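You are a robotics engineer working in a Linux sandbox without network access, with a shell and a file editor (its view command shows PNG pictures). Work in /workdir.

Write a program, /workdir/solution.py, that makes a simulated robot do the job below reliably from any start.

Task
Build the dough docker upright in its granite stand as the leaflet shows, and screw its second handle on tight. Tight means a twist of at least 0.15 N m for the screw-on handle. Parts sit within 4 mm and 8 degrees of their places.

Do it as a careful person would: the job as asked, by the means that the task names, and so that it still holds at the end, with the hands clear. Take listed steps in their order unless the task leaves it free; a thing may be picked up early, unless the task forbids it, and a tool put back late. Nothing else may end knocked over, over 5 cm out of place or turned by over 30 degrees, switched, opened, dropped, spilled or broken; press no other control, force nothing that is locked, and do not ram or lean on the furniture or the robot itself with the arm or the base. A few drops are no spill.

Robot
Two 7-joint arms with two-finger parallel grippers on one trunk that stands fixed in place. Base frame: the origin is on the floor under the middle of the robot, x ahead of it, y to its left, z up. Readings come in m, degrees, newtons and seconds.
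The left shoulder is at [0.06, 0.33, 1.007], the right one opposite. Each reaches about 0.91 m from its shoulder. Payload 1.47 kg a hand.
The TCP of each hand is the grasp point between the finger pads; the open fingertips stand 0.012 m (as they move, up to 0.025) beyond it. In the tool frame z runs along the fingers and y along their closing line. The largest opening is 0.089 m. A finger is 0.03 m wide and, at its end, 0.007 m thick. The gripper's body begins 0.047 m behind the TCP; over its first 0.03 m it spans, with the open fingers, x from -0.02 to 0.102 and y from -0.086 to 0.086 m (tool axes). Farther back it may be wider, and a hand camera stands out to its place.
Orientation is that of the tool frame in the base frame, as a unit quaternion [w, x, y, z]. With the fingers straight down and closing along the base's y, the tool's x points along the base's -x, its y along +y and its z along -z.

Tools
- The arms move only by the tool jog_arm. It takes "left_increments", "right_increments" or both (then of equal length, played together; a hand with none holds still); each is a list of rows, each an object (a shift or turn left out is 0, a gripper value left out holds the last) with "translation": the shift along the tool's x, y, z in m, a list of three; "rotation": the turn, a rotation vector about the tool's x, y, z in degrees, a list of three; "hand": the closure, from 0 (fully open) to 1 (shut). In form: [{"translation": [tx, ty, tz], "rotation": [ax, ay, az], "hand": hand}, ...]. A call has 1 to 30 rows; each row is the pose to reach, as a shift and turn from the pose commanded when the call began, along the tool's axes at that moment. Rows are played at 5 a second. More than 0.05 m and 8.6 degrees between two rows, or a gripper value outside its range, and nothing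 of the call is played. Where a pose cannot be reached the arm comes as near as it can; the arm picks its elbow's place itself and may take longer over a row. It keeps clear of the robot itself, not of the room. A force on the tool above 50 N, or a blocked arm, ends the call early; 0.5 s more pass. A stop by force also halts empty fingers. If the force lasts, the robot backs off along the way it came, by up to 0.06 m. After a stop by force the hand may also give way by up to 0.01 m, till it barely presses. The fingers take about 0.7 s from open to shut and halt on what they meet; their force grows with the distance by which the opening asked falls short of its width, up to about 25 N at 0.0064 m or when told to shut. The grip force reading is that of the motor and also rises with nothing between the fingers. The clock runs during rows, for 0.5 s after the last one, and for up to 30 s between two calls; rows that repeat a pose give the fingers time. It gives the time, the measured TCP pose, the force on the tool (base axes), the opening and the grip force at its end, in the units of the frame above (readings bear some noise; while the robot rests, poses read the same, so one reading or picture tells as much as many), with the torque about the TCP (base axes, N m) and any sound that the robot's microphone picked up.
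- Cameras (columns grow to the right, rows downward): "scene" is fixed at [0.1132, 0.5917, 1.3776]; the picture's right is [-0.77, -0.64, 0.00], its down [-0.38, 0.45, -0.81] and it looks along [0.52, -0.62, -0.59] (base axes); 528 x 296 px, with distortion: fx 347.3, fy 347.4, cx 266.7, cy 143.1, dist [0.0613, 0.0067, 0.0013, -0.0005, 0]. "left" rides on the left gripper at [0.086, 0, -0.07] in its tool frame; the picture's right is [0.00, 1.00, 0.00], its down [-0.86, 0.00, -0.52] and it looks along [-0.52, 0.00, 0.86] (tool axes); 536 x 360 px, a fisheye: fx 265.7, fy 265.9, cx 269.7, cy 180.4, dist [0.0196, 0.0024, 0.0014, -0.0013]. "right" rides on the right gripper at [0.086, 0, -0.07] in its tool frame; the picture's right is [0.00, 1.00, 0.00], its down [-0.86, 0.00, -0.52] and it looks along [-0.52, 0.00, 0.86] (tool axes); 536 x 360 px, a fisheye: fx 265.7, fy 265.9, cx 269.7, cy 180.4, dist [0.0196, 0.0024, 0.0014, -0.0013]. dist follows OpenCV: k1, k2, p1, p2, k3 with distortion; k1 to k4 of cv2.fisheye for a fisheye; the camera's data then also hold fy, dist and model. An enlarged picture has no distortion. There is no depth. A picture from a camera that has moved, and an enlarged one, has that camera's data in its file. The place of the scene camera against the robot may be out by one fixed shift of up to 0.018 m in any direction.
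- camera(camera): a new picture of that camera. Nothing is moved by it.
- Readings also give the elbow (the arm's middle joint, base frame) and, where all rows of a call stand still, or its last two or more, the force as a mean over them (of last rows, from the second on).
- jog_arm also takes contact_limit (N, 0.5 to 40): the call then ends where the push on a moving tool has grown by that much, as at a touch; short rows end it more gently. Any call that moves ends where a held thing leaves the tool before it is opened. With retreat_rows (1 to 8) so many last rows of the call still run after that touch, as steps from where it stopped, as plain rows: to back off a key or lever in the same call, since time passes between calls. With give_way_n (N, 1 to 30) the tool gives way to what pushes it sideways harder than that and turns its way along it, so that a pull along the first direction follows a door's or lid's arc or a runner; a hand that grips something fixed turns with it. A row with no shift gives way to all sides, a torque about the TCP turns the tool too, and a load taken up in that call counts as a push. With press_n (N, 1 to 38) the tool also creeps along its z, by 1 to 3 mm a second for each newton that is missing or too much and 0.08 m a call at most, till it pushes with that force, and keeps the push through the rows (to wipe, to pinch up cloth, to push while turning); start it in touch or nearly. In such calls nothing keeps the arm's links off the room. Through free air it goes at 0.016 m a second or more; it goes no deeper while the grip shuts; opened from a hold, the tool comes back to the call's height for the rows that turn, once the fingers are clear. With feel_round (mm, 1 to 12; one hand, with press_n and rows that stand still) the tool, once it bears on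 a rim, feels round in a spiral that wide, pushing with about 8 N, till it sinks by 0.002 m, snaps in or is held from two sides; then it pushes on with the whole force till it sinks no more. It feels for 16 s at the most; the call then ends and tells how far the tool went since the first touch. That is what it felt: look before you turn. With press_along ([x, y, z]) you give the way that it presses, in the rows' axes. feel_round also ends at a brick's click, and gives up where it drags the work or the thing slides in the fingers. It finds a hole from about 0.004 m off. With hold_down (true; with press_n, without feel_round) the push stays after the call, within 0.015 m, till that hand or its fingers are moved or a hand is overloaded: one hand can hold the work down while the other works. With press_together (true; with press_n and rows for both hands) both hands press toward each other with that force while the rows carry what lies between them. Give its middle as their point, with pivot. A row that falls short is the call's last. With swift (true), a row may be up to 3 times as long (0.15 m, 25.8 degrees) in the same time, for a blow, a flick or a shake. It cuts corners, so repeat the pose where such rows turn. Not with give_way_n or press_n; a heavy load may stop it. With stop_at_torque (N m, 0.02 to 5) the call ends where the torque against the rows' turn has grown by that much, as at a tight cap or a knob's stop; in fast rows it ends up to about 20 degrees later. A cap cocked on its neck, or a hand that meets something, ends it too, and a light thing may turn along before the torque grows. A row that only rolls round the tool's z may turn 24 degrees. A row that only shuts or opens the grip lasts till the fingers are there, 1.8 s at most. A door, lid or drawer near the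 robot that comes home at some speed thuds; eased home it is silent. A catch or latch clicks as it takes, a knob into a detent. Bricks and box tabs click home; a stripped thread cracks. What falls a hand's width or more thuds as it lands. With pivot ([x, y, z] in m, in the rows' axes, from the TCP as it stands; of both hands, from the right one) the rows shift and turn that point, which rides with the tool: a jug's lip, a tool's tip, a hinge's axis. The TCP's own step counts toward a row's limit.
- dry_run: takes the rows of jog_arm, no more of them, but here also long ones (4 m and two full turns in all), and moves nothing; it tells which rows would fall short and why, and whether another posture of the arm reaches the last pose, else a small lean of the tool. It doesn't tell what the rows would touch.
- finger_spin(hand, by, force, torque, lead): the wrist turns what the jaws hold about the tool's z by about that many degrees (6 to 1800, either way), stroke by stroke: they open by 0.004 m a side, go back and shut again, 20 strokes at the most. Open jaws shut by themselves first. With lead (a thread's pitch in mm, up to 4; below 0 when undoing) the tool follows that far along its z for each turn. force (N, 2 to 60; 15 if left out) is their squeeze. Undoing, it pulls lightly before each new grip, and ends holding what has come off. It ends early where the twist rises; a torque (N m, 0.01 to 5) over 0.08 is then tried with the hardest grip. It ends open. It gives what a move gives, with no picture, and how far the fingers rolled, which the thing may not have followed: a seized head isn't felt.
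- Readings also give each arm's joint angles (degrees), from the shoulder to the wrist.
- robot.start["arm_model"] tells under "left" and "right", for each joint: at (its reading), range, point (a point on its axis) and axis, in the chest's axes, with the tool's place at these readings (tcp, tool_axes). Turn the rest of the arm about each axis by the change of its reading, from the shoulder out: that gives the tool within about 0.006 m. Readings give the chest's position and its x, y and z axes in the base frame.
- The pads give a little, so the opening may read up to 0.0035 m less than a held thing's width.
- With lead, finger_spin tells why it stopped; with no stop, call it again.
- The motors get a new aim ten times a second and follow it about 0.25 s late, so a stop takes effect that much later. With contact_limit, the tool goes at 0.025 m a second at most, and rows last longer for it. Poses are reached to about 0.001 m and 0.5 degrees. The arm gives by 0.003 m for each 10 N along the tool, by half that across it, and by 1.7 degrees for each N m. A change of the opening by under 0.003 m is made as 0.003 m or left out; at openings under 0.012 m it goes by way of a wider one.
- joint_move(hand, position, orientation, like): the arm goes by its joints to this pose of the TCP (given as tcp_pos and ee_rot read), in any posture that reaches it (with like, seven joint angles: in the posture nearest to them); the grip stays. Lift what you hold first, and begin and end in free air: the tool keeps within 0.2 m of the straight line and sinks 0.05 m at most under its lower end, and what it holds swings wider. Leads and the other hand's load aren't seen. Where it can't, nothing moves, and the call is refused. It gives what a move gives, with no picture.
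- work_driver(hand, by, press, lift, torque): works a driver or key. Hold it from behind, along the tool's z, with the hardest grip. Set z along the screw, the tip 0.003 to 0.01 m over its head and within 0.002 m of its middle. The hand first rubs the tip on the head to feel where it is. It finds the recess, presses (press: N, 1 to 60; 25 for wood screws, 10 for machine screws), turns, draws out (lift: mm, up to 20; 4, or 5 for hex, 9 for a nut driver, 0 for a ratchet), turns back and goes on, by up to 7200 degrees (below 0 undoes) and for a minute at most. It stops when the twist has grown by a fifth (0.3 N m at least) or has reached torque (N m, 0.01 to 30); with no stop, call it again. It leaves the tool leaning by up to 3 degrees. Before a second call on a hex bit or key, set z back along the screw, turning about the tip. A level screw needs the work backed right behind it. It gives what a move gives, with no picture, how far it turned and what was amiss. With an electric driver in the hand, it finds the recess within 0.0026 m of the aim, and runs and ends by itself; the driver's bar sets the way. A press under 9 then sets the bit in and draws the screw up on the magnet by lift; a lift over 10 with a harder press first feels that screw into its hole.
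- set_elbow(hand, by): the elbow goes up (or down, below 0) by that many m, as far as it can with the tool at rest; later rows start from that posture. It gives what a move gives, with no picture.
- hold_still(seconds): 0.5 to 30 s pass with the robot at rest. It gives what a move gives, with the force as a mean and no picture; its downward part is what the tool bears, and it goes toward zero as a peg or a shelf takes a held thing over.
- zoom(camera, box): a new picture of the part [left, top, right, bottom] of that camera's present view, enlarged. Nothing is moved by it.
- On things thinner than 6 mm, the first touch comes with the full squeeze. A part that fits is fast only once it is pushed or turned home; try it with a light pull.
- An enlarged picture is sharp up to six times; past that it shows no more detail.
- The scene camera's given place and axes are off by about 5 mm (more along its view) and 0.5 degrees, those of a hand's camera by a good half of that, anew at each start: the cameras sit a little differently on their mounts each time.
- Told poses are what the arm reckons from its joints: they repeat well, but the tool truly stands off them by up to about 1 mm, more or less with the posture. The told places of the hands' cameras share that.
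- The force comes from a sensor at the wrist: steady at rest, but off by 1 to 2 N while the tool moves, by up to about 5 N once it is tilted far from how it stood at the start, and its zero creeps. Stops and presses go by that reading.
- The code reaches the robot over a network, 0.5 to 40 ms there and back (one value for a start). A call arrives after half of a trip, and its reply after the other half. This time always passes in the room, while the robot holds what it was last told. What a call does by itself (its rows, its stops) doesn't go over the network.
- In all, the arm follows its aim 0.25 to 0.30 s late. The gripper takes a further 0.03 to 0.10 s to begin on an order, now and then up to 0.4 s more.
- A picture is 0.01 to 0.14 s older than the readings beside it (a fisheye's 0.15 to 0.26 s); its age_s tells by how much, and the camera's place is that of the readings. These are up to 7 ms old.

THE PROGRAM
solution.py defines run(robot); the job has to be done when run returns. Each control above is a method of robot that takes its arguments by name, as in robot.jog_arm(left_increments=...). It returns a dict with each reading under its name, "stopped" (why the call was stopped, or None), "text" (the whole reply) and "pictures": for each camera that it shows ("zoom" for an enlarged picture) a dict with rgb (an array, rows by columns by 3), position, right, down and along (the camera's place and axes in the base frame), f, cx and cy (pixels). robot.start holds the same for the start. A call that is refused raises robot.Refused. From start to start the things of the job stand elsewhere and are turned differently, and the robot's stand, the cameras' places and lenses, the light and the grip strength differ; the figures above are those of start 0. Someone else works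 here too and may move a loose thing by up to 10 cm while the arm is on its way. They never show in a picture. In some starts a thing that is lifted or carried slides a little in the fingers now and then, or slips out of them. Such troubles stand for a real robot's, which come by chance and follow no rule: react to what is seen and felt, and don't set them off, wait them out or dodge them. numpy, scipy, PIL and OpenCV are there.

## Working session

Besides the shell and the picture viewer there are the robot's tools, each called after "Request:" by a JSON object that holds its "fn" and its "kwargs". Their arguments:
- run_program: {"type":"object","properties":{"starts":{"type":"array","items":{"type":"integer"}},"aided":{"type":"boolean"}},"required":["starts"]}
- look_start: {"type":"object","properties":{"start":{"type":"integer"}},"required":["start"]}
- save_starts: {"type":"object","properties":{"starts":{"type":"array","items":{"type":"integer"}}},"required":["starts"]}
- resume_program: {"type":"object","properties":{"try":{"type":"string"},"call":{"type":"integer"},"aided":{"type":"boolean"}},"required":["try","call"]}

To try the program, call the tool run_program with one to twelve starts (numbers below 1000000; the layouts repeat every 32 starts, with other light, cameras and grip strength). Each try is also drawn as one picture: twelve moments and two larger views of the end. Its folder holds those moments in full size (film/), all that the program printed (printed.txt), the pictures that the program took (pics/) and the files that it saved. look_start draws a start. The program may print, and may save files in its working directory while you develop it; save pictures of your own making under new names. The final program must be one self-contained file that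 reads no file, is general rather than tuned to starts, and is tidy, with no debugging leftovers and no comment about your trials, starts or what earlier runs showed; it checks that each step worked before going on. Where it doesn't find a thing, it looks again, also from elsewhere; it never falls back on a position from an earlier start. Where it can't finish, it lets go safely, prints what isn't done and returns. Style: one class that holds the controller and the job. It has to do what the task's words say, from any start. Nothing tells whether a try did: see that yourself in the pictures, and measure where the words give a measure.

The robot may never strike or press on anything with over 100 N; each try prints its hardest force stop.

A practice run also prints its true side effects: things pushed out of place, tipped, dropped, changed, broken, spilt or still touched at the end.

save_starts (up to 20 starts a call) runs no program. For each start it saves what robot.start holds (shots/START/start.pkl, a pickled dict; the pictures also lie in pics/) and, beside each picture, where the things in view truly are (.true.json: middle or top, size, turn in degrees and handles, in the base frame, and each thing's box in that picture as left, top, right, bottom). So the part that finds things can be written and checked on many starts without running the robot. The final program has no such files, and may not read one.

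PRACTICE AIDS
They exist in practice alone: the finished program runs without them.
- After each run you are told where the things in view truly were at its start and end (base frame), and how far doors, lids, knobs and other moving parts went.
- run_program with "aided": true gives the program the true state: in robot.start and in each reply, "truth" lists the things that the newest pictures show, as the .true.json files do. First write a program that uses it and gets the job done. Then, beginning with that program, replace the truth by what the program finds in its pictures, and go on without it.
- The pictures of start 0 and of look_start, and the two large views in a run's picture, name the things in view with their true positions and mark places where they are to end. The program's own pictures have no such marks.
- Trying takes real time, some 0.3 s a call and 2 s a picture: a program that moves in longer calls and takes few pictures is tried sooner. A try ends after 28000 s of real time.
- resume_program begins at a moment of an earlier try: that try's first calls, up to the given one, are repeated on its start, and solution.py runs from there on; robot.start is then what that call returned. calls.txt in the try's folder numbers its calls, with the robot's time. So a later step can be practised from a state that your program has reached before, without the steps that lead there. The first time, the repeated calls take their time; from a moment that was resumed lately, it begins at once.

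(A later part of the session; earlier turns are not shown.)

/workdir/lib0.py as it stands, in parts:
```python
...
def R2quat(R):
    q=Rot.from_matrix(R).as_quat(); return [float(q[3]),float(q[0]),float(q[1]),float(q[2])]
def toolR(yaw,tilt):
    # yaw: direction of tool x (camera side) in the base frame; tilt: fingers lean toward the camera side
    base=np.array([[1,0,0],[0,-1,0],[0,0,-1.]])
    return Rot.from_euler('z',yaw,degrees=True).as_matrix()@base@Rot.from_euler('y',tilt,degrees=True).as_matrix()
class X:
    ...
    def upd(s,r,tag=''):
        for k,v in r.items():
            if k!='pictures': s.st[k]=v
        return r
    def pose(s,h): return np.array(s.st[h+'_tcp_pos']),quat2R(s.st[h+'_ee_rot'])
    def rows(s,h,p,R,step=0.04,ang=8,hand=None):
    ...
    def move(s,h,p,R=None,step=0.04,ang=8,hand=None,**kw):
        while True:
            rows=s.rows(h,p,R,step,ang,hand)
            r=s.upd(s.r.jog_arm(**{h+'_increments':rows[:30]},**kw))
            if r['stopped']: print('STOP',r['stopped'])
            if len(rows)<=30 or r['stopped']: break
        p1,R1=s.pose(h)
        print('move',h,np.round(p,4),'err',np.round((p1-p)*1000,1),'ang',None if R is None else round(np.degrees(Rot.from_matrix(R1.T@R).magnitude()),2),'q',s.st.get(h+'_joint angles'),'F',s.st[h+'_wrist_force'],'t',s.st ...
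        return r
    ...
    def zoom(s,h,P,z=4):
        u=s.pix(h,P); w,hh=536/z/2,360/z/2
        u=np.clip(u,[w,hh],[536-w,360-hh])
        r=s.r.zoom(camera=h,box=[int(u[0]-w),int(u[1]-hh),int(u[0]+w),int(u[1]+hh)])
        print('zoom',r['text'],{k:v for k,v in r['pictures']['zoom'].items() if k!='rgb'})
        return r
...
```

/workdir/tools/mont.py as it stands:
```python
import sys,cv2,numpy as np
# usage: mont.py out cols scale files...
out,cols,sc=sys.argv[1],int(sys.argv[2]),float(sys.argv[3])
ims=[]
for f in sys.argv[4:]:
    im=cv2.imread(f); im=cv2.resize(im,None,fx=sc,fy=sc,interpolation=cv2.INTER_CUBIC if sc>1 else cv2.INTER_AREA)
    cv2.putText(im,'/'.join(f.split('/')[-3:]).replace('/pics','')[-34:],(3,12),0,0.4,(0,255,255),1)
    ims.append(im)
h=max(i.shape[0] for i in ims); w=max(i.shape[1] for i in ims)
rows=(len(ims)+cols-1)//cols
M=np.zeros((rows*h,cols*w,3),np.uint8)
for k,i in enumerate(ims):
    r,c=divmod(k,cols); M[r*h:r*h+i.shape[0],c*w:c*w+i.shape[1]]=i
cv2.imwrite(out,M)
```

Request:
{"fn": "run_program", "kwargs": {"starts": [13], "aided": true}}

```text
start 13: the program ran to its end; ended at 25 s after 27 calls; force stops 0; side effects: none; picture: runs/004_start13/film.png
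truly, at the start (base frame, m): granite stand middle [0.641, -0.038, 0.761], turned 93.0 degrees; docker axle middle [0.799, -0.307, 0.845], turned 119.0 degrees; spiked wheel middle [0.424, 0.19, 0.751], turned -90.0 degrees; red spacer middle [0.643, -0.35, 0.752], turned 75.0 degrees; spiked wheel middle [0.428, 0.333, 0.752], turned 1.0 degrees; red spacer middle [0.422, -0.179, 0.744], turned 127.0 degrees; spiked wheel middle [0.439, 0.416, 0.752], turned 1.0 degrees; red spacer middle [0.558, -0.204, 0.751], turned -168.0 degrees; spiked wheel middle [0.544, 0.2, 0.752], turned -52.0 degrees; red spacer middle [0.615, -0.198, 0.75], turned 66.0 degrees; spiked wheel middle [0.561, 0.358, 0.752], turned 179.0 degrees; red spacer middle [0.476, -0.246, 0.752], turned 18.0 degrees; spiked wheel middle [0.622, 0.443, 0.752], turned 83.0 degrees; red spacer middle [0.622, -0.301, 0.752], turned 177.0 degrees; spiked wheel middle [0.715, 0.372, 0.752], turned 34.0 degrees; steel collar middle [0.453, -0.418, 0.752], turned -98.0 degrees
truly, at the end (base frame, m): granite stand middle [0.641, -0.038, 0.761], turned 93.0 degrees; docker axle middle [0.799, -0.307, 0.845], turned 119.0 degrees; spiked wheel middle [0.424, 0.19, 0.751], turned -90.0 degrees; red spacer middle [0.643, -0.35, 0.752], turned 75.0 degrees; spiked wheel middle [0.428, 0.333, 0.752], turned 1.0 degrees; red spacer middle [0.422, -0.179, 0.744], turned 127.0 degrees; spiked wheel middle [0.439, 0.416, 0.752], turned 1.0 degrees; red spacer middle [0.558, -0.204, 0.751], turned -168.0 degrees; spiked wheel middle [0.544, 0.2, 0.752], turned -52.0 degrees; red spacer middle [0.615, -0.198, 0.75], turned 66.0 degrees; spiked wheel middle [0.561, 0.358, 0.752], turned 179.0 degrees; red spacer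 middle [0.476, -0.246, 0.752], turned 18.0 degrees; spiked wheel middle [0.622, 0.443, 0.752], turned 83.0 degrees; red spacer middle [0.622, -0.301, 0.752], turned 177.0 degrees; spiked wheel middle [0.715, 0.372, 0.752], turned 34.0 degrees; steel collar middle [0.453, -0.418, 0.752], turned -98.0 degrees
0286, -0.8895]), 'f': 744.5, 'cx': 610.6, 'cy': 744.3, 'age_s': 0.189}
STOP stopped in row 2 (right hand): the arm was blocked; the commanded pose is now the measured one
move right [ 0.45 -0.3   1.  ] err [ 153.   -38.4 -132.7] ang 5.93 q [123.8, -49.6, -107.0, 100.1, -48.8, 74.1, -154.5] F [-0.2, -0.1, 0.1] t 11.8 []
move left [ 0.5752 -0.038   0.8608] err [-0.1  0.1 -0.8] ang 0.38 q [58.9, 27.8, -22.4, 109.7, -23.4, 23.2, -119.3] F [0.0, 0.3, -0.4] t 14.3 []
zoom 3.88 times; it has an f, cx and cy of its own {'position': array([ 0.4659, -0.0379,  0.8769]), 'right': array([0.0025, 1.    , 0.0045]), 'down': array([ 0.4854, -0.0051,  0.8743]), 'along': array([ 8.743e-01, -1.000e-04, -4.854e-01]), 'f': 1031.1, 'cx': 270.8, 'cy': 265.3, 'age_s': 0.229}
zoom 1.18 times; it has an f, cx and cy of its own {'position': array([ 0.4659, -0.038 ,  0.8769]), 'right': array([0.0027, 1.    , 0.0043]), 'down': array([ 0.4851, -0.0051,  0.8745]), 'along': array([ 8.745e-01, -3.000e-04, -4.852e-01]), 'f': 314.2, 'cx': 270.3, 'cy': 266.7, 'age_s': 0.226}
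move left [ 0.6234 -0.038   0.8831] err [-0.1 -0.3  0.8] ang 0.57 q [35.3, 45.9, -3.6, 64.0, 2.8, 69.7, -148.1] F [0.0, -0.2, -0.1] t 15.8 []
zoom 3.88 times; it has an f, cx and cy of its own {'position': array([ 0.537 , -0.0381,  0.9522]), 'right': array([-1.e-04,  1.e+00, -6.e-03]), 'down': array([0.8527, 0.0032, 0.5224]), 'along': array([ 0.5224, -0.0051, -0.8527]), 'f': 1031.1, 'cx': 262.4, 'cy': 273.5, 'age_s': 0.226}
move left [0.5 0.3 1. ] err [-0.3 -0.6  1.2] ang 0.2 q [16.6, -6.8, -11.9, 118.6, -1.7, 68.0, -174.5] F [0.1, -0.5, -0.2] t 19.2 []
move left [0.5215 0.358  0.8213] err [-1.1  0.4  0.2] ang 0.36 q [91.1, -31.4, -104.7, 142.9, -95.7, 18.7, -112.7] F [0.1, -0.3, -0.3] t 23.0 []
zoom 2.84 times; it has an f, cx and cy of its own {'position': array([0.4112, 0.358 , 0.8385]), 'right': array([-6.e-04,  1.e+00, -1.e-04]), 'down': array([4.867e-01, 5.000e-04, 8.736e-01]), 'along': array([ 8.736e-01,  5.000e-04, -4.867e-01]), 'f': 754.0, 'cx': 271.6, 'cy': 266.0, 'age_s': 0.243}
move left [0.5786 0.358  0.8304] err [ 0.1  0.5 -0.2] ang 0.26 q [128.6, -51.9, -114.4, 95.1, -43.8, 81.1, -154.8] F [-0.2, -0.6, -0.4] t 24.8 []
zoom 2.86 times; it has an f, cx and cy of its own {'position': array([0.5137, 0.3584, 0.9187]), 'right': array([ 0.0016,  1.    , -0.0022]), 'down': array([ 9.601e-01, -9.000e-04,  2.796e-01]), 'along': array([ 0.2796, -0.0026, -0.9601]), 'f': 758.7, 'cx': 270.0, 'cy': 269.1, 'age_s': 0.247}
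```

```bash
cd /workdir; cut -c1-330 runs/004_start13/printed.txt | sed -n 18,70p; ls runs/004_start13/pics/*.png;  python3 tools/mont.py out/m.png 4 0.95 runs/004_start13/pics/0{0[1-9],[1-9]?}_*.png
```

```text
chest position: [0.0001, -0.0001, 1.007]
chest axes: [[1.0, 0.0004, 0.0], [-0.0004, 1.0, 0.0], [0.0, 0.0, 1.0]]
move right [ 0.5  -0.3   1.08] err [-0.3  0.2 -0.2] ang 0.2 q [96.5, -38.4, -67.2, 104.2, -34.9, 92.2, -146.9] F [-0.2, 0.0, -0.5] t 1.4 []
time: 1.4
left_tcp_pos: [0.3774, 0.1035, 1.1027]
left_ee_rot: [-0.001, -0.001, 1.0, 0.0]
left_wrist_force: [0.0, -0.3, -0.3]
left_torque: [0.05, -0.01, -0.01]
left_grip_width: 0.0888
left_grip_force: 0.1
left_joint angles: [57.8, -17.7, -18.4, 111.6, -5.5, 85.4, -139.2]
left_elbow: [0.0519, 0.3742, 1.3012]
right_tcp_pos: [0.4997, -0.2998, 1.0798]
right_ee_rot: [0.001, 0.001, 1.0, 0.001]
right_wrist_force: [-0.2, 0.0, -0.5]
right_torque: [0.0, -0.04, 0.0]
right_grip_width: 0.0888
right_grip_force: 0.1
right_joint angles: [96.5, -38.4, -67.2, 104.2, -34.9, 92.2, -146.9]
right_elbow: [0.1271, -0.49, 1.2489]
right joints allow a turn about the tool's z of: [340.0, -50.0]
chest position: [0.0001, -0.0, 1.007]
chest axes: [[1.0, -0.0001, -0.0001], [0.0001, 1.0, -0.0001], [0.0001, 0.0001, 1.0]]
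move right [ 0.6471 -0.25    0.8782] err [-0.7 -0.3 -0.6] ang 0.36 q [138.8, -52.8, -109.6, 90.3, -51.1, 74.6, -143.0] F [0.3, 0.2, -0.4] t 3.3 []
zoom 2.85 times; it has an f, cx and cy of its own {'position': array([ 0.5604, -0.2488,  0.9478]), 'right': array([-1.0e-04,  1.0e+00, -3.7e-03]), 'down': array([0.8579, 0.0019, 0.5137]), 'along': array([ 0.5137, -0.0032, -0.8579]), 'f': 758.1, 'cx': 266.9, 'cy': 262.7, 'age_s': 0.164}
STOP stopped in row 4 (right hand): the arm was blocked; the commanded pose is now the measured one
move right [ 0.6147 -0.41    0.8553] err [ 16.9 107.3  17.3] ang 13.11 q [120.4, -47.2, -105.1, 109.7, -58.7, 56.0, -142.8] F [-0.9, 3.0, 0.6] t 5.0 []
zoom 2.24 times; it has an f, cx and cy of its own {'position': array([ 0.5327, -0.3059,  0.9231]), 'right': array([-0.0371,  0.9993,  0.0022]), 'down': array([0.7287, 0.0256, 0.6844]), 'along': array([ 0.6839,  0.027 , -0.7291]), 'f': 595.3, 'cx': 609.3, 'cy': 269.1, 'age_s': 0.188}
move right [ 0.6936 -0.41    0.8814] err [-0.2 -0.6 -0.5] ang 0.26 q [156.6, -68.2, -121.8, 36.7, -50.3, 105.1, -172.6] F [-0.2, 0.1, 0.4] t 6.9 []
zoom 2.84 times; it has an f, cx and cy of its own {'position': array([ 0.6279, -0.4095,  0.9717]), 'right': array([ 0.0011,  1.    , -0.003 ]), 'down': array([ 9.603e-01, -3.000e-04,  2.788e-01]), 'along': array([ 0.2788, -0.0032, -0.9603]), 'f': 754.0, 'cx': 265.1, 'cy': 269.1, 'age_s': 0.183}
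zoom 1.92 times; it has an f, cx and cy of its own {'position': array([ 0.628 , -0.4093,  0.9717]), 'right': array([ 7.0e-04,  1.0e+00, -3.1e-03]), 'down': array([9.604e-01, 2.000e-04, 2.787e-01]), 'along': array([ 0.2787, -0.0031, -0.9603]), 'f': 510.3, 'cx': -39.8, 'cy': -49.6, 'age_s': 0.179}
zoom 1.06 times; it has an f, cx and cy of its own {'position': array([ 0.6279, -0.4091,  0.9717]), 'right': array([ 5.0e-04,  1.0e+00, -3.1e-03]), 'down': array([9.604e-01, 4.000e-04, 2.786e-01]), 'along': array([ 0.2786, -0.0031, -0.9604]), 'f': 280.6, 'cx': -65.9, 'cy': -65.9, 'age_s': 0.166}
STOP stopped in row 4 (right hand): the arm was blocked; the commanded pose is now the measured one
move right [ 0.4365 -0.246   0.8213] err [ 200.  -115.    47.4] ang 35.3 q [128.9, -56.5, -107.5, 87.9, -52.5, 81.6, -154.5] F [-1.0, 0.6, -0.1] t 8.3 []
zoom 1.98 times; it has an f, cx and cy of its own {'position': array([ 0.5572, -0.362 ,  0.9467]), 'right': array([-0.0226,  0.9997, -0.0012]), 'down': array([0.9001, 0.0209, 0.4353]), 'along': array([ 0.4352,  0.0088, -0.9003]), 'f': 525.2, 'cx': -195.0, 'cy': 656.6, 'age_s': 0.173}
STOP stopped in row 2 (right hand): the arm was blocked; the commanded pose is now the measured one
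move right [ 0.4135 -0.418   0.8213] err [208.6  74.9  43.4] ang 33.86 q [127.3, -51.2, -109.5, 95.2, -49.3, 75.0, -155.2] F [0.0, 0.0, -0.5] t 10.0 []
zoom 2.78 times; it has an f, cx and cy of its own {'position': array([ 0.5409, -0.3476,  0.9406]), 'right': array([-0.0651,  0.9979, -0.0028]), 'down': array([0.8854, 0.059 , 0.4611]), 'along': array([ 0.4603,  0.0276, -0.8874]), 'f': 738.6, 'cx': 616.1, 'cy': 742.1, 'age_s': 0.177}
STOP stopped in row 2 (right hand): the arm was blocked (forearm on something outside); the commanded pose is now the measured one
move right [ 0.4641 -0.418   0.8316] err [146.5  72.7  31.7] ang 7.31 q [124.9, -50.4, -108.3, 98.1, -49.2, 74.4, -155.0] F [-0.2, -0.1, -0.1] t 10.9 []
zoom 2.80 times; it has an f, cx and cy of its own {'position': array([ 0.5298, -0.3502,  0.9394]), 'right': array([-0.0697,  0.9975, -0.0036]), 'down': array([0.8872, 0.0636, 0.4568]), 'along': array([ 0.456 ,  0.0286, -0.8895]), 'f': 744.5, 'cx': 610.6, 'cy': 744.3, 'age_s': 0.189}
STOP stopped in row 2 (right hand): the arm was blocked; the commanded pose is now the measured one
move right [ 0.45 -0.3   1.  ] err [ 153.   -38.4 -132.7] ang 5.93 q [123.8, -49.6, -107.0, 100.1, -48.8, 74.1, -154.5] F [-0.2, -0.1, 0.1] t 11.8 []
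move left [ 0.5752 -0.038   0.8608] err [-0.1  0.1 -0.8] ang 0.38 q [58.9, 27.8, -22.4, 109.7, -23.4, 23.2, -119.3] F [0.0, 0.3, -0.4] t 14.3 []
zoom 3.88 times; it has an f, cx and cy of its own {'position': array([ 0.4659, -0.0379,  0.8769]), 'right': array([0.0025, 1.    , 0.0045]), 'down': array([ 0.4854, -0.0051,  0.8743]), 'along': array([ 8.743e-01, -1.000e-04, -4.854e-01]), 'f': 1031.1, 'cx': 270.8, 'cy': 265.3, 'age_s': 0.229}
zoom 1.18 times; it has an f, cx and cy of its own {'position': array([ 0.4659, -0.038 ,  0.8769]), 'right': array([0.0027, 1.    , 0.0043]), 'down': array([ 0.4851, -0.0051,  0.8745]), 'along': array([ 8.745e-01, -3.000e-04, -4.852e-01]), 'f': 314.2, 'cx': 270.3, 'cy': 266.7, 'age_s': 0.226}
move left [ 0.6234 -0.038   0.8831] err [-0.1 -0.3  0.8] ang 0.57 q [35.3, 45.9, -3.6, 64.0, 2.8, 69.7, -148.1] F [0.0, -0.2, -0.1] t 15.8 []
zoom 3.88 times; it has an f, cx and cy of its own {'position': array([ 0.537 , -0.0381,  0.9522]), 'right': array([-1.e-04,  1.e+00, -6.e-03]), 'down': array([0.8527, 0.0032, 0.5224]), 'along': array([ 0.5224, -0.0051, -0.8527]), 'f': 1031.1, 'cx': 262.4, 'cy': 273.5, 'age_s': 0.226}
move left [0.5 0.3 1. ] err [-0.3 -0.6  1.2] ang 0.2 q [16.6, -6.8, -11.9, 118.6, -1.7, 68.0, -174.5] F [0.1, -0.5, -0.2] t 19.2 []
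move left [0.5215 0.358  0.8213] err [-1.1  0.4  0.2] ang 0.36 q [91.1, -31.4, -104.7, 142.9, -95.7, 18.7, -112.7] F [0.1, -0.3, -0.3] t 23.0 []
zoom 2.84 times; it has an f, cx and cy of its own {'position': array([0.4112, 0.358 , 0.8385]), 'right': array([-6.e-04,  1.e+00, -1.e-04]), 'down': array([4.867e-01, 5.000e-04, 8.736e-01]), 'along': array([ 8.736e-01,  5.000e-04, -4.867e-01]), 'f': 754.0, 'cx': 271.6, 'cy': 266.0, 'age_s': 0.243}
move left [0.5786 0.358  0.8304] err [ 0.1  0.5 -0.2] ang 0.26 q [128.6, -51.9, -114.4, 95.1, -43.8, 81.1, -154.8] F [-0.2, -0.6, -0.4] t 24.8 []
zoom 2.86 times; it has an f, cx and cy of its own {'position': array([0.5137, 0.3584, 0.9187]), 'right': array([ 0.0016,  1.    , -0.0022]), 'down': array([ 9.601e-01, -9.000e-04,  2.796e-01]), 'along': array([ 0.2796, -0.0026, -0.9601]), 'f': 758.7, 'cx': 270.0, 'cy': 269.1, 'age_s': 0.247}
runs/004_start13/pics/000_left.png
runs/004_start13/pics/000_right.png
runs/004_start13/pics/000_scene.png
runs/004_start13/pics/003_right.png
runs/004_start13/pics/004_zoom.png
runs/004_start13/pics/006_zoom.png
runs/004_start13/pics/009_zoom.png
runs/004_start13/pics/010_zoom.png
runs/004_start13/pics/011_zoom.png
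runs/004_start13/pics/013_zoom.png
runs/004_start13/pics/015_zoom.png
runs/004_start13/pics/017_zoom.png
runs/004_start13/pics/021_zoom.png
runs/004_start13/pics/022_zoom.png
runs/004_start13/pics/024_zoom.png
runs/004_start13/pics/028_zoom.png
runs/004_start13/pics/030_zoom.png
```

View /workdir/out/m.png

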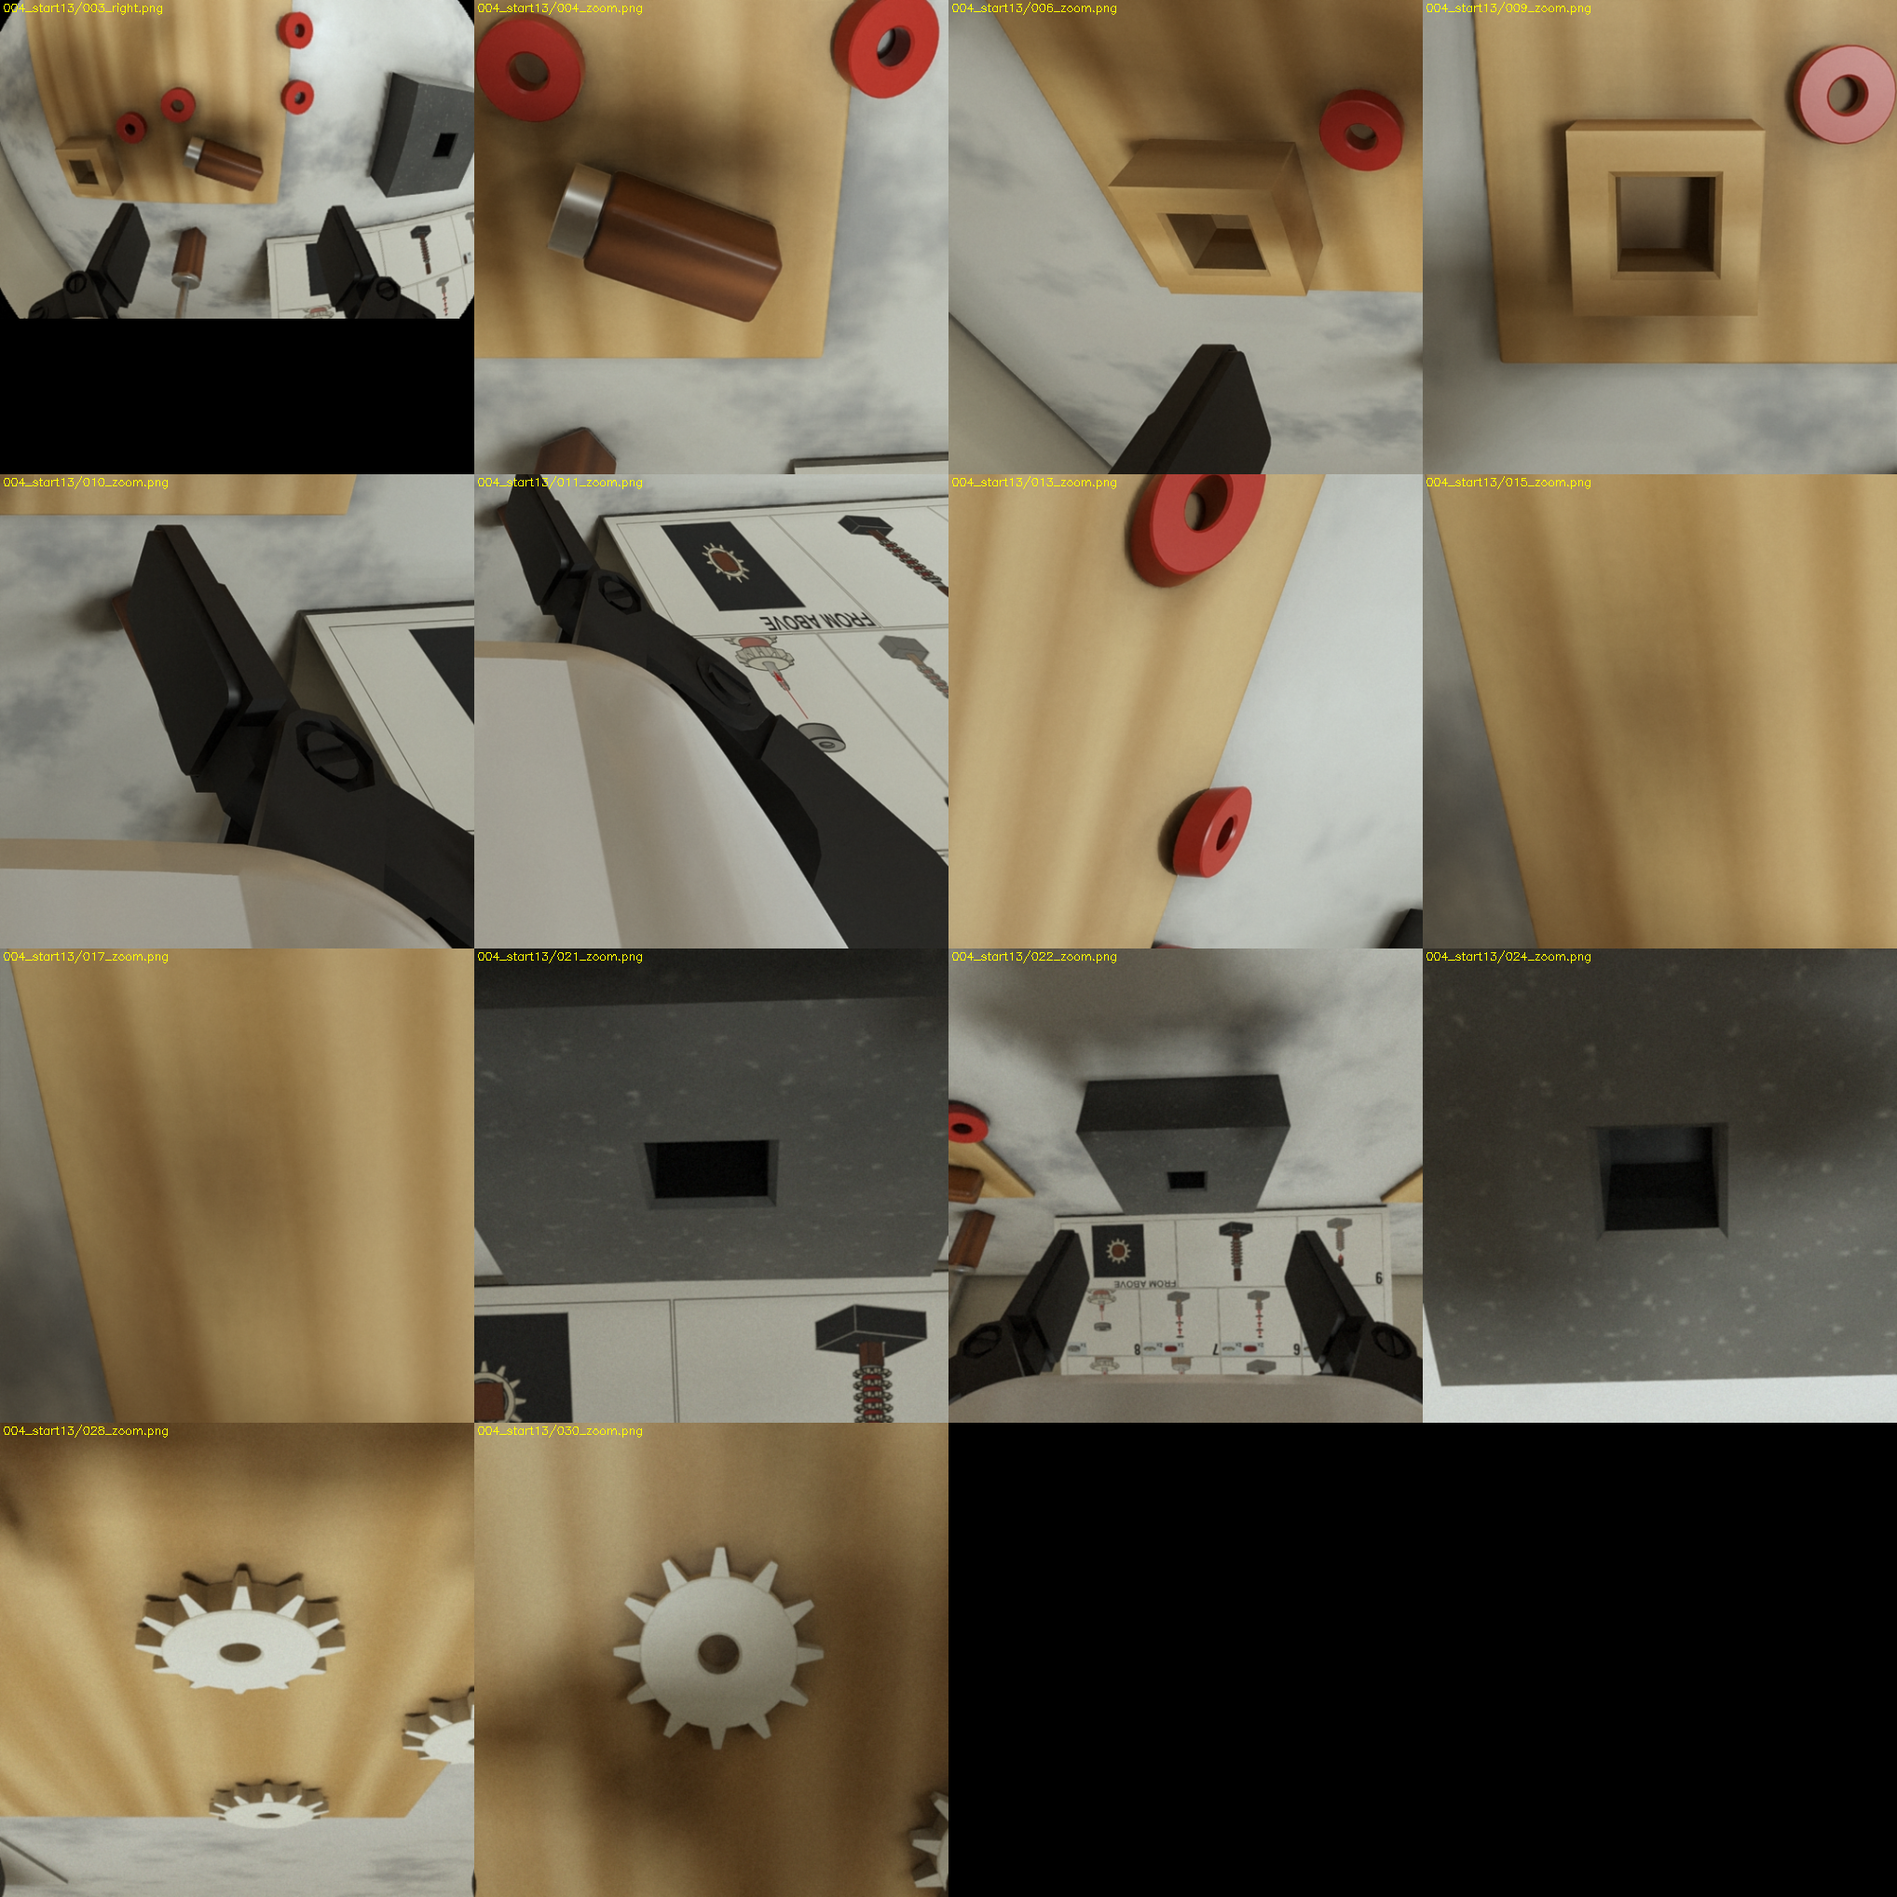

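View /workdir/runs/004_start13/film.png

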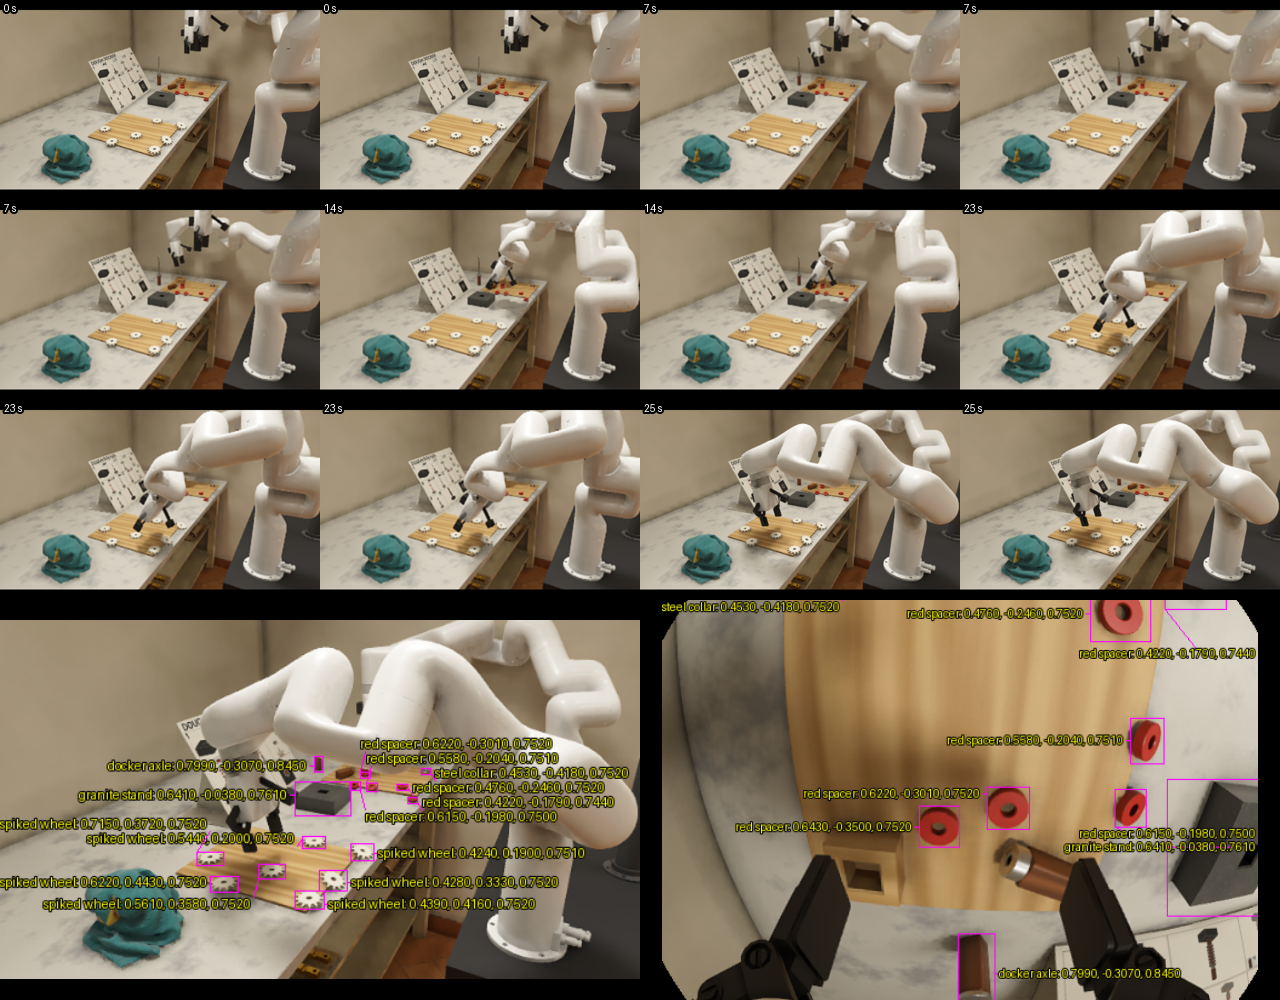

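```bash
cd /workdir; cat > tools/cam.py <<'E'
import numpy as np, cv2, json
def load(png):
    d=json.load(open(png[:-4]+'.json')); d['rgb']=cv2.imread(png)[...,::-1].copy(); return d
def project(p,P):
    P=np.asarray(P,float); C=np.array([p['right'],p['down'],p['along']],float)
    v=(P-np.array(p['position']))@C.T; x,y,z=v[...,0],v[...,1],v[...,2]
    f=p['f']; fy=p.get('fy',f)
    if p.get('model')=='fisheye':
        r=np.hypot(x,y)+1e-12; th=np.arctan2(r,z); k=p['dist']; td=th*(1+k[0]*th**2+k[1]*th**4+k[2]*th**6+k[3]*th**8); a,b=x/r*td,y/r*td
    else:
        z=np.maximum(z,1e-3); a,b=x/z,y/z
        if 'dist' in p:
            k1,k2,p1,p2,k3=p['dist']; r2=a*a+b*b; g=1+k1*r2+k2*r2**2+k3*r2**3
            a,b=a*g+2*p1*a*b+p2*(r2+2*a*a),b*g+p1*(r2+2*b*b)+2*p2*a*b
    return np.stack([p['cx']+f*a,p['cy']+fy*b],-1)
def ray(p,uv):
    uv=np.asarray(uv,float); C=np.array([p['right'],p['down'],p['along']],float)
    v=np.stack([(uv[...,0]-p['cx'])/p['f'],(uv[...,1]-p['cy'])/p.get('fy',p['f']),np.ones(uv.shape[:-1])],-1)
    return v@C
def hit(p,uv,z):
    d=ray(p,uv); o=np.array(p['position']); return o+d*((z-o[2])/d[...,2])[...,None]
def ortho(p,z,x0,x1,y0,y1,res):
    X,Y=np.meshgrid(np.arange(x1,x0,-res),np.arange(y1,y0,-res),indexing='ij')
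    uv=project(p,np.stack([X,Y,np.full_like(X,z)],-1)).astype(np.float32)
    return cv2.remap(p['rgb'],uv[...,0],uv[...,1],cv2.INTER_LINEAR)
E
cat > tools/orth.py <<'E'
import sys,pickle; sys.path.insert(0,'tools')
from cam import *
ims=[]
for s in sys.argv[1:]:
    st=pickle.load(open(f'shots/{s}/start.pkl','rb'))
    a=ortho(st['pictures']['right'],0.744,0.25,1.25,-0.85,0.75,0.003); b=ortho(st['pictures']['left'],0.744,0.25,1.25,-0.85,0.75,0.003)
    a[:,:230]=b[:,:230]; a=a[...,::-1].copy()
    for x in np.arange(0.3,1.21,0.1): 
        for y in np.arange(-0.8,0.71,0.1): cv2.circle(a,(int((0.75-y)/0.003),int((1.25-x)/0.003)),1,(255,0,0) if abs(y)>0.01 and abs(x-0.5)>0.01 else (0,0,255),-1)
    cv2.putText(a,s,(5,20),0,0.7,(0,255,255),2); ims.append(a)
while len(ims)%3: ims.append(ims[0]*0)
cv2.imwrite('out/m.png',np.vstack([np.hstack(ims[i:i+3]) for i in range(0,len(ims),3)]))
E
python3 tools/orth.py 0 1 3 6 7 9 10 14 15
```

```text
(no output)
```

View /workdir/out/m.png

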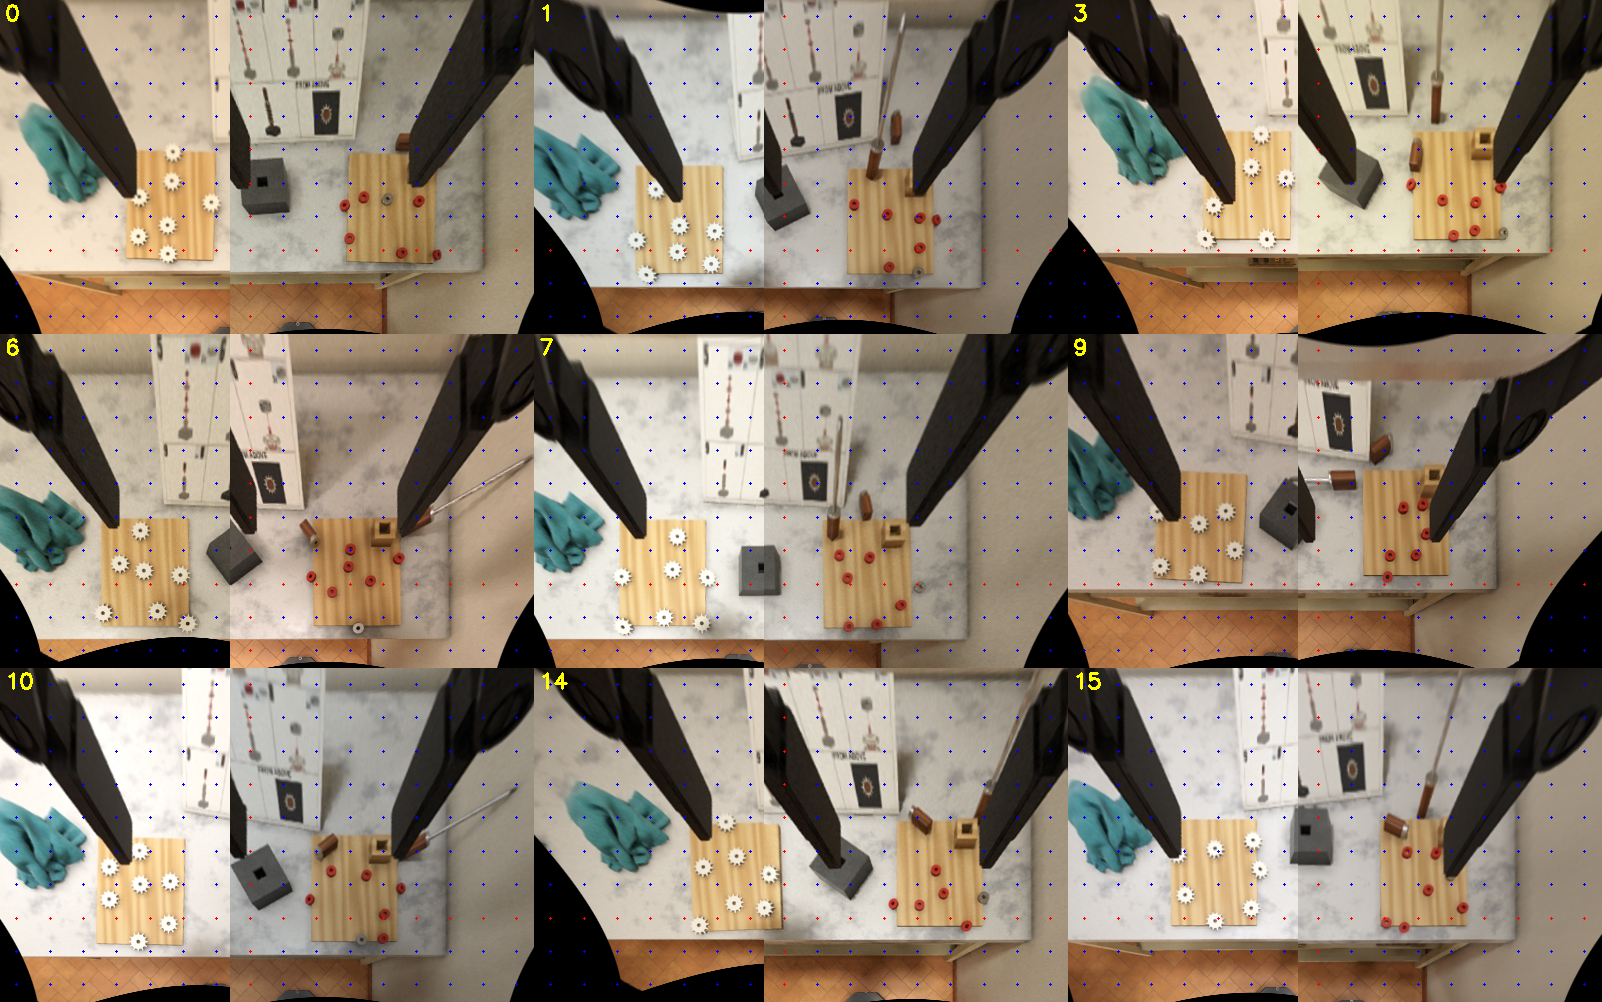

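```bash
cd /workdir; python3 -c "
import pickle
for s in range(16):
    st=pickle.load(open(f'shots/{s}/start.pkl','rb')); p=st['pictures']
    print(s,st['left_tcp_pos'],st['right_tcp_pos'],st['right_elbow'],st['right_joint angles'][6],st['left_joint angles'][6],p['right']['f'],p['left']['f'],p['right']['cx'],p['right']['cy'],p['right']['rgb'].shape[:2])
"
cat >> lib0.py <<'E'
class Kin:
    def __init__(s,m,chest):
        s.q0=np.radians(m['at']); s.lim=np.radians(m['range']); s.pt=np.array(m['point'])+chest; s.ax=np.array(m['axis']); s.ax/=np.linalg.norm(s.ax,axis=1)[:,None]
        s.tcp=np.array(m['tcp'])+chest; s.R=np.array(m['tool_axes']).T
    def fk(s,q):
        R=np.eye(3); t=np.zeros(3); pts=[];axs=[]
        for i in range(7):
            p=R@s.pt[i]+t; a=R@s.ax[i]; pts.append(p); axs.append(a)
            Ri=Rot.from_rotvec(a*(q[i]-s.q0[i])).as_matrix(); R=Ri@R; t=Ri@(t-p)+p
        return R@s.tcp+t,R@s.R,np.array(pts),np.array(axs)
    def ik(s,p,R,q,q3=0.0):
        q=np.array(q,float)
        for it in range(100):
            pp,RR,pts,axs=s.fk(q)
            e=np.r_[p-pp,0.3*Rot.from_matrix(R@RR.T).as_rotvec(),0.1*(q3-q[2])]
            J=np.vstack([np.cross(axs,pp-pts).T,0.3*axs.T,0.1*np.eye(7)[2]])
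            dq=np.linalg.solve(J.T@J+1e-4*np.eye(7),J.T@e); dq*=min(1,0.3/np.abs(dq).max())
            q=np.clip(q+dq,s.lim[:,0],s.lim[:,1])
            if np.abs(dq).max()<1e-4: break
        return q,np.linalg.norm(e)
def jmove(x,h,p,R,q3=0,seed=None):
    k=Kin(x.r.start['arm_model'][h],np.array(x.r.start['chest position']))
    az=np.arctan2(p[1]-(0.33 if h=='left' else -0.33),p[0]-0.06)
    q,e=k.ik(np.array(p),R,[az*k.ax[0][2],0.3,0,1.4,0,1.1,0] if seed is None else np.radians(seed),np.radians(q3))
    r=x.upd(x.r.joint_move(hand=h,position=list(map(float,p)),orientation=R2quat(R),like=np.degrees(q).tolist()))
    print('jmove',h,np.round(p,3),'like',np.round(np.degrees(q),1),round(e,4),'got',r[h+'_joint angles'],'err',np.round((x.pose(h)[0]-p)*1000,1),r[h+'_elbow'],r['stopped'],r['time'])
    return r
E
sed -i "s/        print('zoom',r\['text'\].*/        print('zoom',r['text'])/" lib0.py
sed -i "s/,'t',s.st\['time'\],list(r.get('pictures',{})))/,'el',s.st[h+'_elbow'],'t',s.st['time'])/" lib0.py
cat lib0.py > solution.py; cat >> solution.py <<'E'
def run(robot):
    x=X(robot); h='right'
    r=jmove(x,h,[0.45,-0.3,1.08],toolR(0,0)); print(r['text'])
    for box in ([0,0,536,360],[100,180,268,360],[268,180,436,360]):
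        r=robot.zoom(camera=h,box=box); print(r['text'],{k:v for k,v in r['pictures']['zoom'].items() if k in('f','cx','cy')})
    for p,yaw,tilt in [([0.6,-0.3,1.08],0,0),([0.6,-0.1,1.05],0,0),([0.6,-0.05,1.0],30,10),([0.45,-0.25,0.9],0,0),([0.5,-0.42,0.85],0,0),([0.5,-0.42,0.85],70,0),([0.5,-0.42,0.85],0,0),([0.5,-0.3,0.85],-70,0),([0.5,-0.3,0.85],0,20),([0.6,-0.05,1.0],30,10),([0.45,-0.25,0.9],0,0),([0.6,-0.05,1.0],30,10),([0.45,-0.25,0.9],0,0)]:
        x.move(h,p,toolR(yaw,tilt))
    for by in (0.05,-0.03,0.1):
        r=x.upd(robot.set_elbow(hand=h,by=by)); print(r['text'][-300:],r[h+'_joint angles'],r[h+'_elbow'])
    print(robot.dry_run(right_increments=x.rows(h,[0.95,-0.3,0.9],toolR(0,0),1,180)))
    print(robot.dry_run(right_increments=x.rows(h,[0.65,-0.3,0.9],toolR(0,0),1,180)))
    x.move(h,[0.55,-0.3,1.05],toolR(0,0))
    x.move(h,[0.74,-0.3,1.03],toolR(0,30))
    robot.camera(camera=h)
    x.zoom(h,[0.799,-0.307,0.92],4)
    robot.zoom(camera='scene',box=[200,0,380,140])
    jmove(x,h,[0.62,-0.3,0.95],toolR(180,-30),seed=[0,20,0,80,0,30,-170],q3=-10)
    robot.camera(camera=h)
    x.zoom(h,[0.799,-0.307,0.79],3); x.zoom(h,[0.799,-0.307,0.92],3)
    robot.zoom(camera='scene',box=[200,0,380,140])
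E
```

```text
0 [0.3808, 0.0909, 1.0768] [0.4063, -0.2215, 1.0987] [0.069, -0.4701, 1.27] -139.5 -140.5 265.7 265.7 269.7 180.4 (360, 536)
1 [0.4449, 0.1277, 0.9966] [0.4271, -0.1781, 1.0459] [0.0891, -0.4379, 1.283] -138.7 -150.1 265.7 265.7 269.7 180.4 (360, 536)
2 [0.4486, 0.1149, 1.0309] [0.4156, -0.2036, 1.0507] [0.0769, -0.4619, 1.273] -138.5 -151.2 265.7 265.7 269.7 180.4 (360, 536)
3 [0.3887, 0.0464, 1.0491] [0.4493, -0.3234, 1.0424] [0.0441, -0.4559, 1.2761] -157.8 -139.9 265.7 265.7 269.7 180.4 (360, 536)
4 [0.347, 0.1812, 1.1038] [0.4454, -0.1261, 1.0313] [0.0748, -0.337, 1.304] -149.8 -142.6 265.7 265.7 269.7 180.4 (360, 536)
5 [0.4101, 0.2146, 1.0901] [0.436, -0.1551, 0.9955] [0.093, -0.404, 1.293] -141.1 -156.5 265.7 265.7 269.7 180.4 (360, 536)
6 [0.4707, 0.2067, 1.002] [0.4042, -0.2248, 1.0519] [0.065, -0.4809, 1.2641] -138.6 -160.7 265.7 265.7 269.7 180.4 (360, 536)
7 [0.4131, 0.2087, 1.0396] [0.3734, -0.1176, 1.1042] [0.0469, -0.3869, 1.299] -139.2 -155.4 265.7 265.7 269.7 180.4 (360, 536)
8 [0.4376, 0.1514, 1.0479] [0.4024, -0.2287, 1.0506] [0.0621, -0.484, 1.2621] -138.5 -152.1 265.7 265.7 269.7 180.4 (360, 536)
9 [0.4229, 0.1885, 1.057] [0.4339, -0.1611, 1.0002] [0.0918, -0.4118, 1.2912] -140.6 -150.1 265.7 265.7 269.7 180.4 (360, 536)
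10 [0.4349, 0.1587, 1.0449] [0.4053, -0.2229, 1.0819] [0.0669, -0.4751, 1.267] -139.1 -152.5 265.7 265.7 269.7 180.4 (360, 536)
11 [0.4205, 0.1927, 1.0395] [0.4218, -0.1909, 1.0377] [0.0811, -0.4481, 1.2792] -139.1 -154.5 265.7 265.7 269.7 180.4 (360, 536)
12 [0.3699, 0.1279, 1.0717] [0.4641, -0.3459, 1.06] [0.0511, -0.237, 1.2899] 162.2 -138.4 265.7 265.7 269.7 180.4 (360, 536)
13 [0.3774, 0.1036, 1.1027] [0.5762, -0.2908, 1.002] [0.193, -0.4771, 1.2288] -147.1 -139.2 265.7 265.7 269.7 180.4 (360, 536)
14 [0.5013, 0.0098, 1.0466] [0.3971, -0.3768, 1.07] [0.021, -0.1842, 1.264] 148.8 -140.5 265.7 265.7 269.7 180.4 (360, 536)
15 [0.4179, 0.1994, 1.0836] [0.3608, -0.1535, 1.0896] [0.0279, -0.417, 1.2899] -139.8 -155.2 265.7 265.7 269.7 180.4 (360, 536)
```

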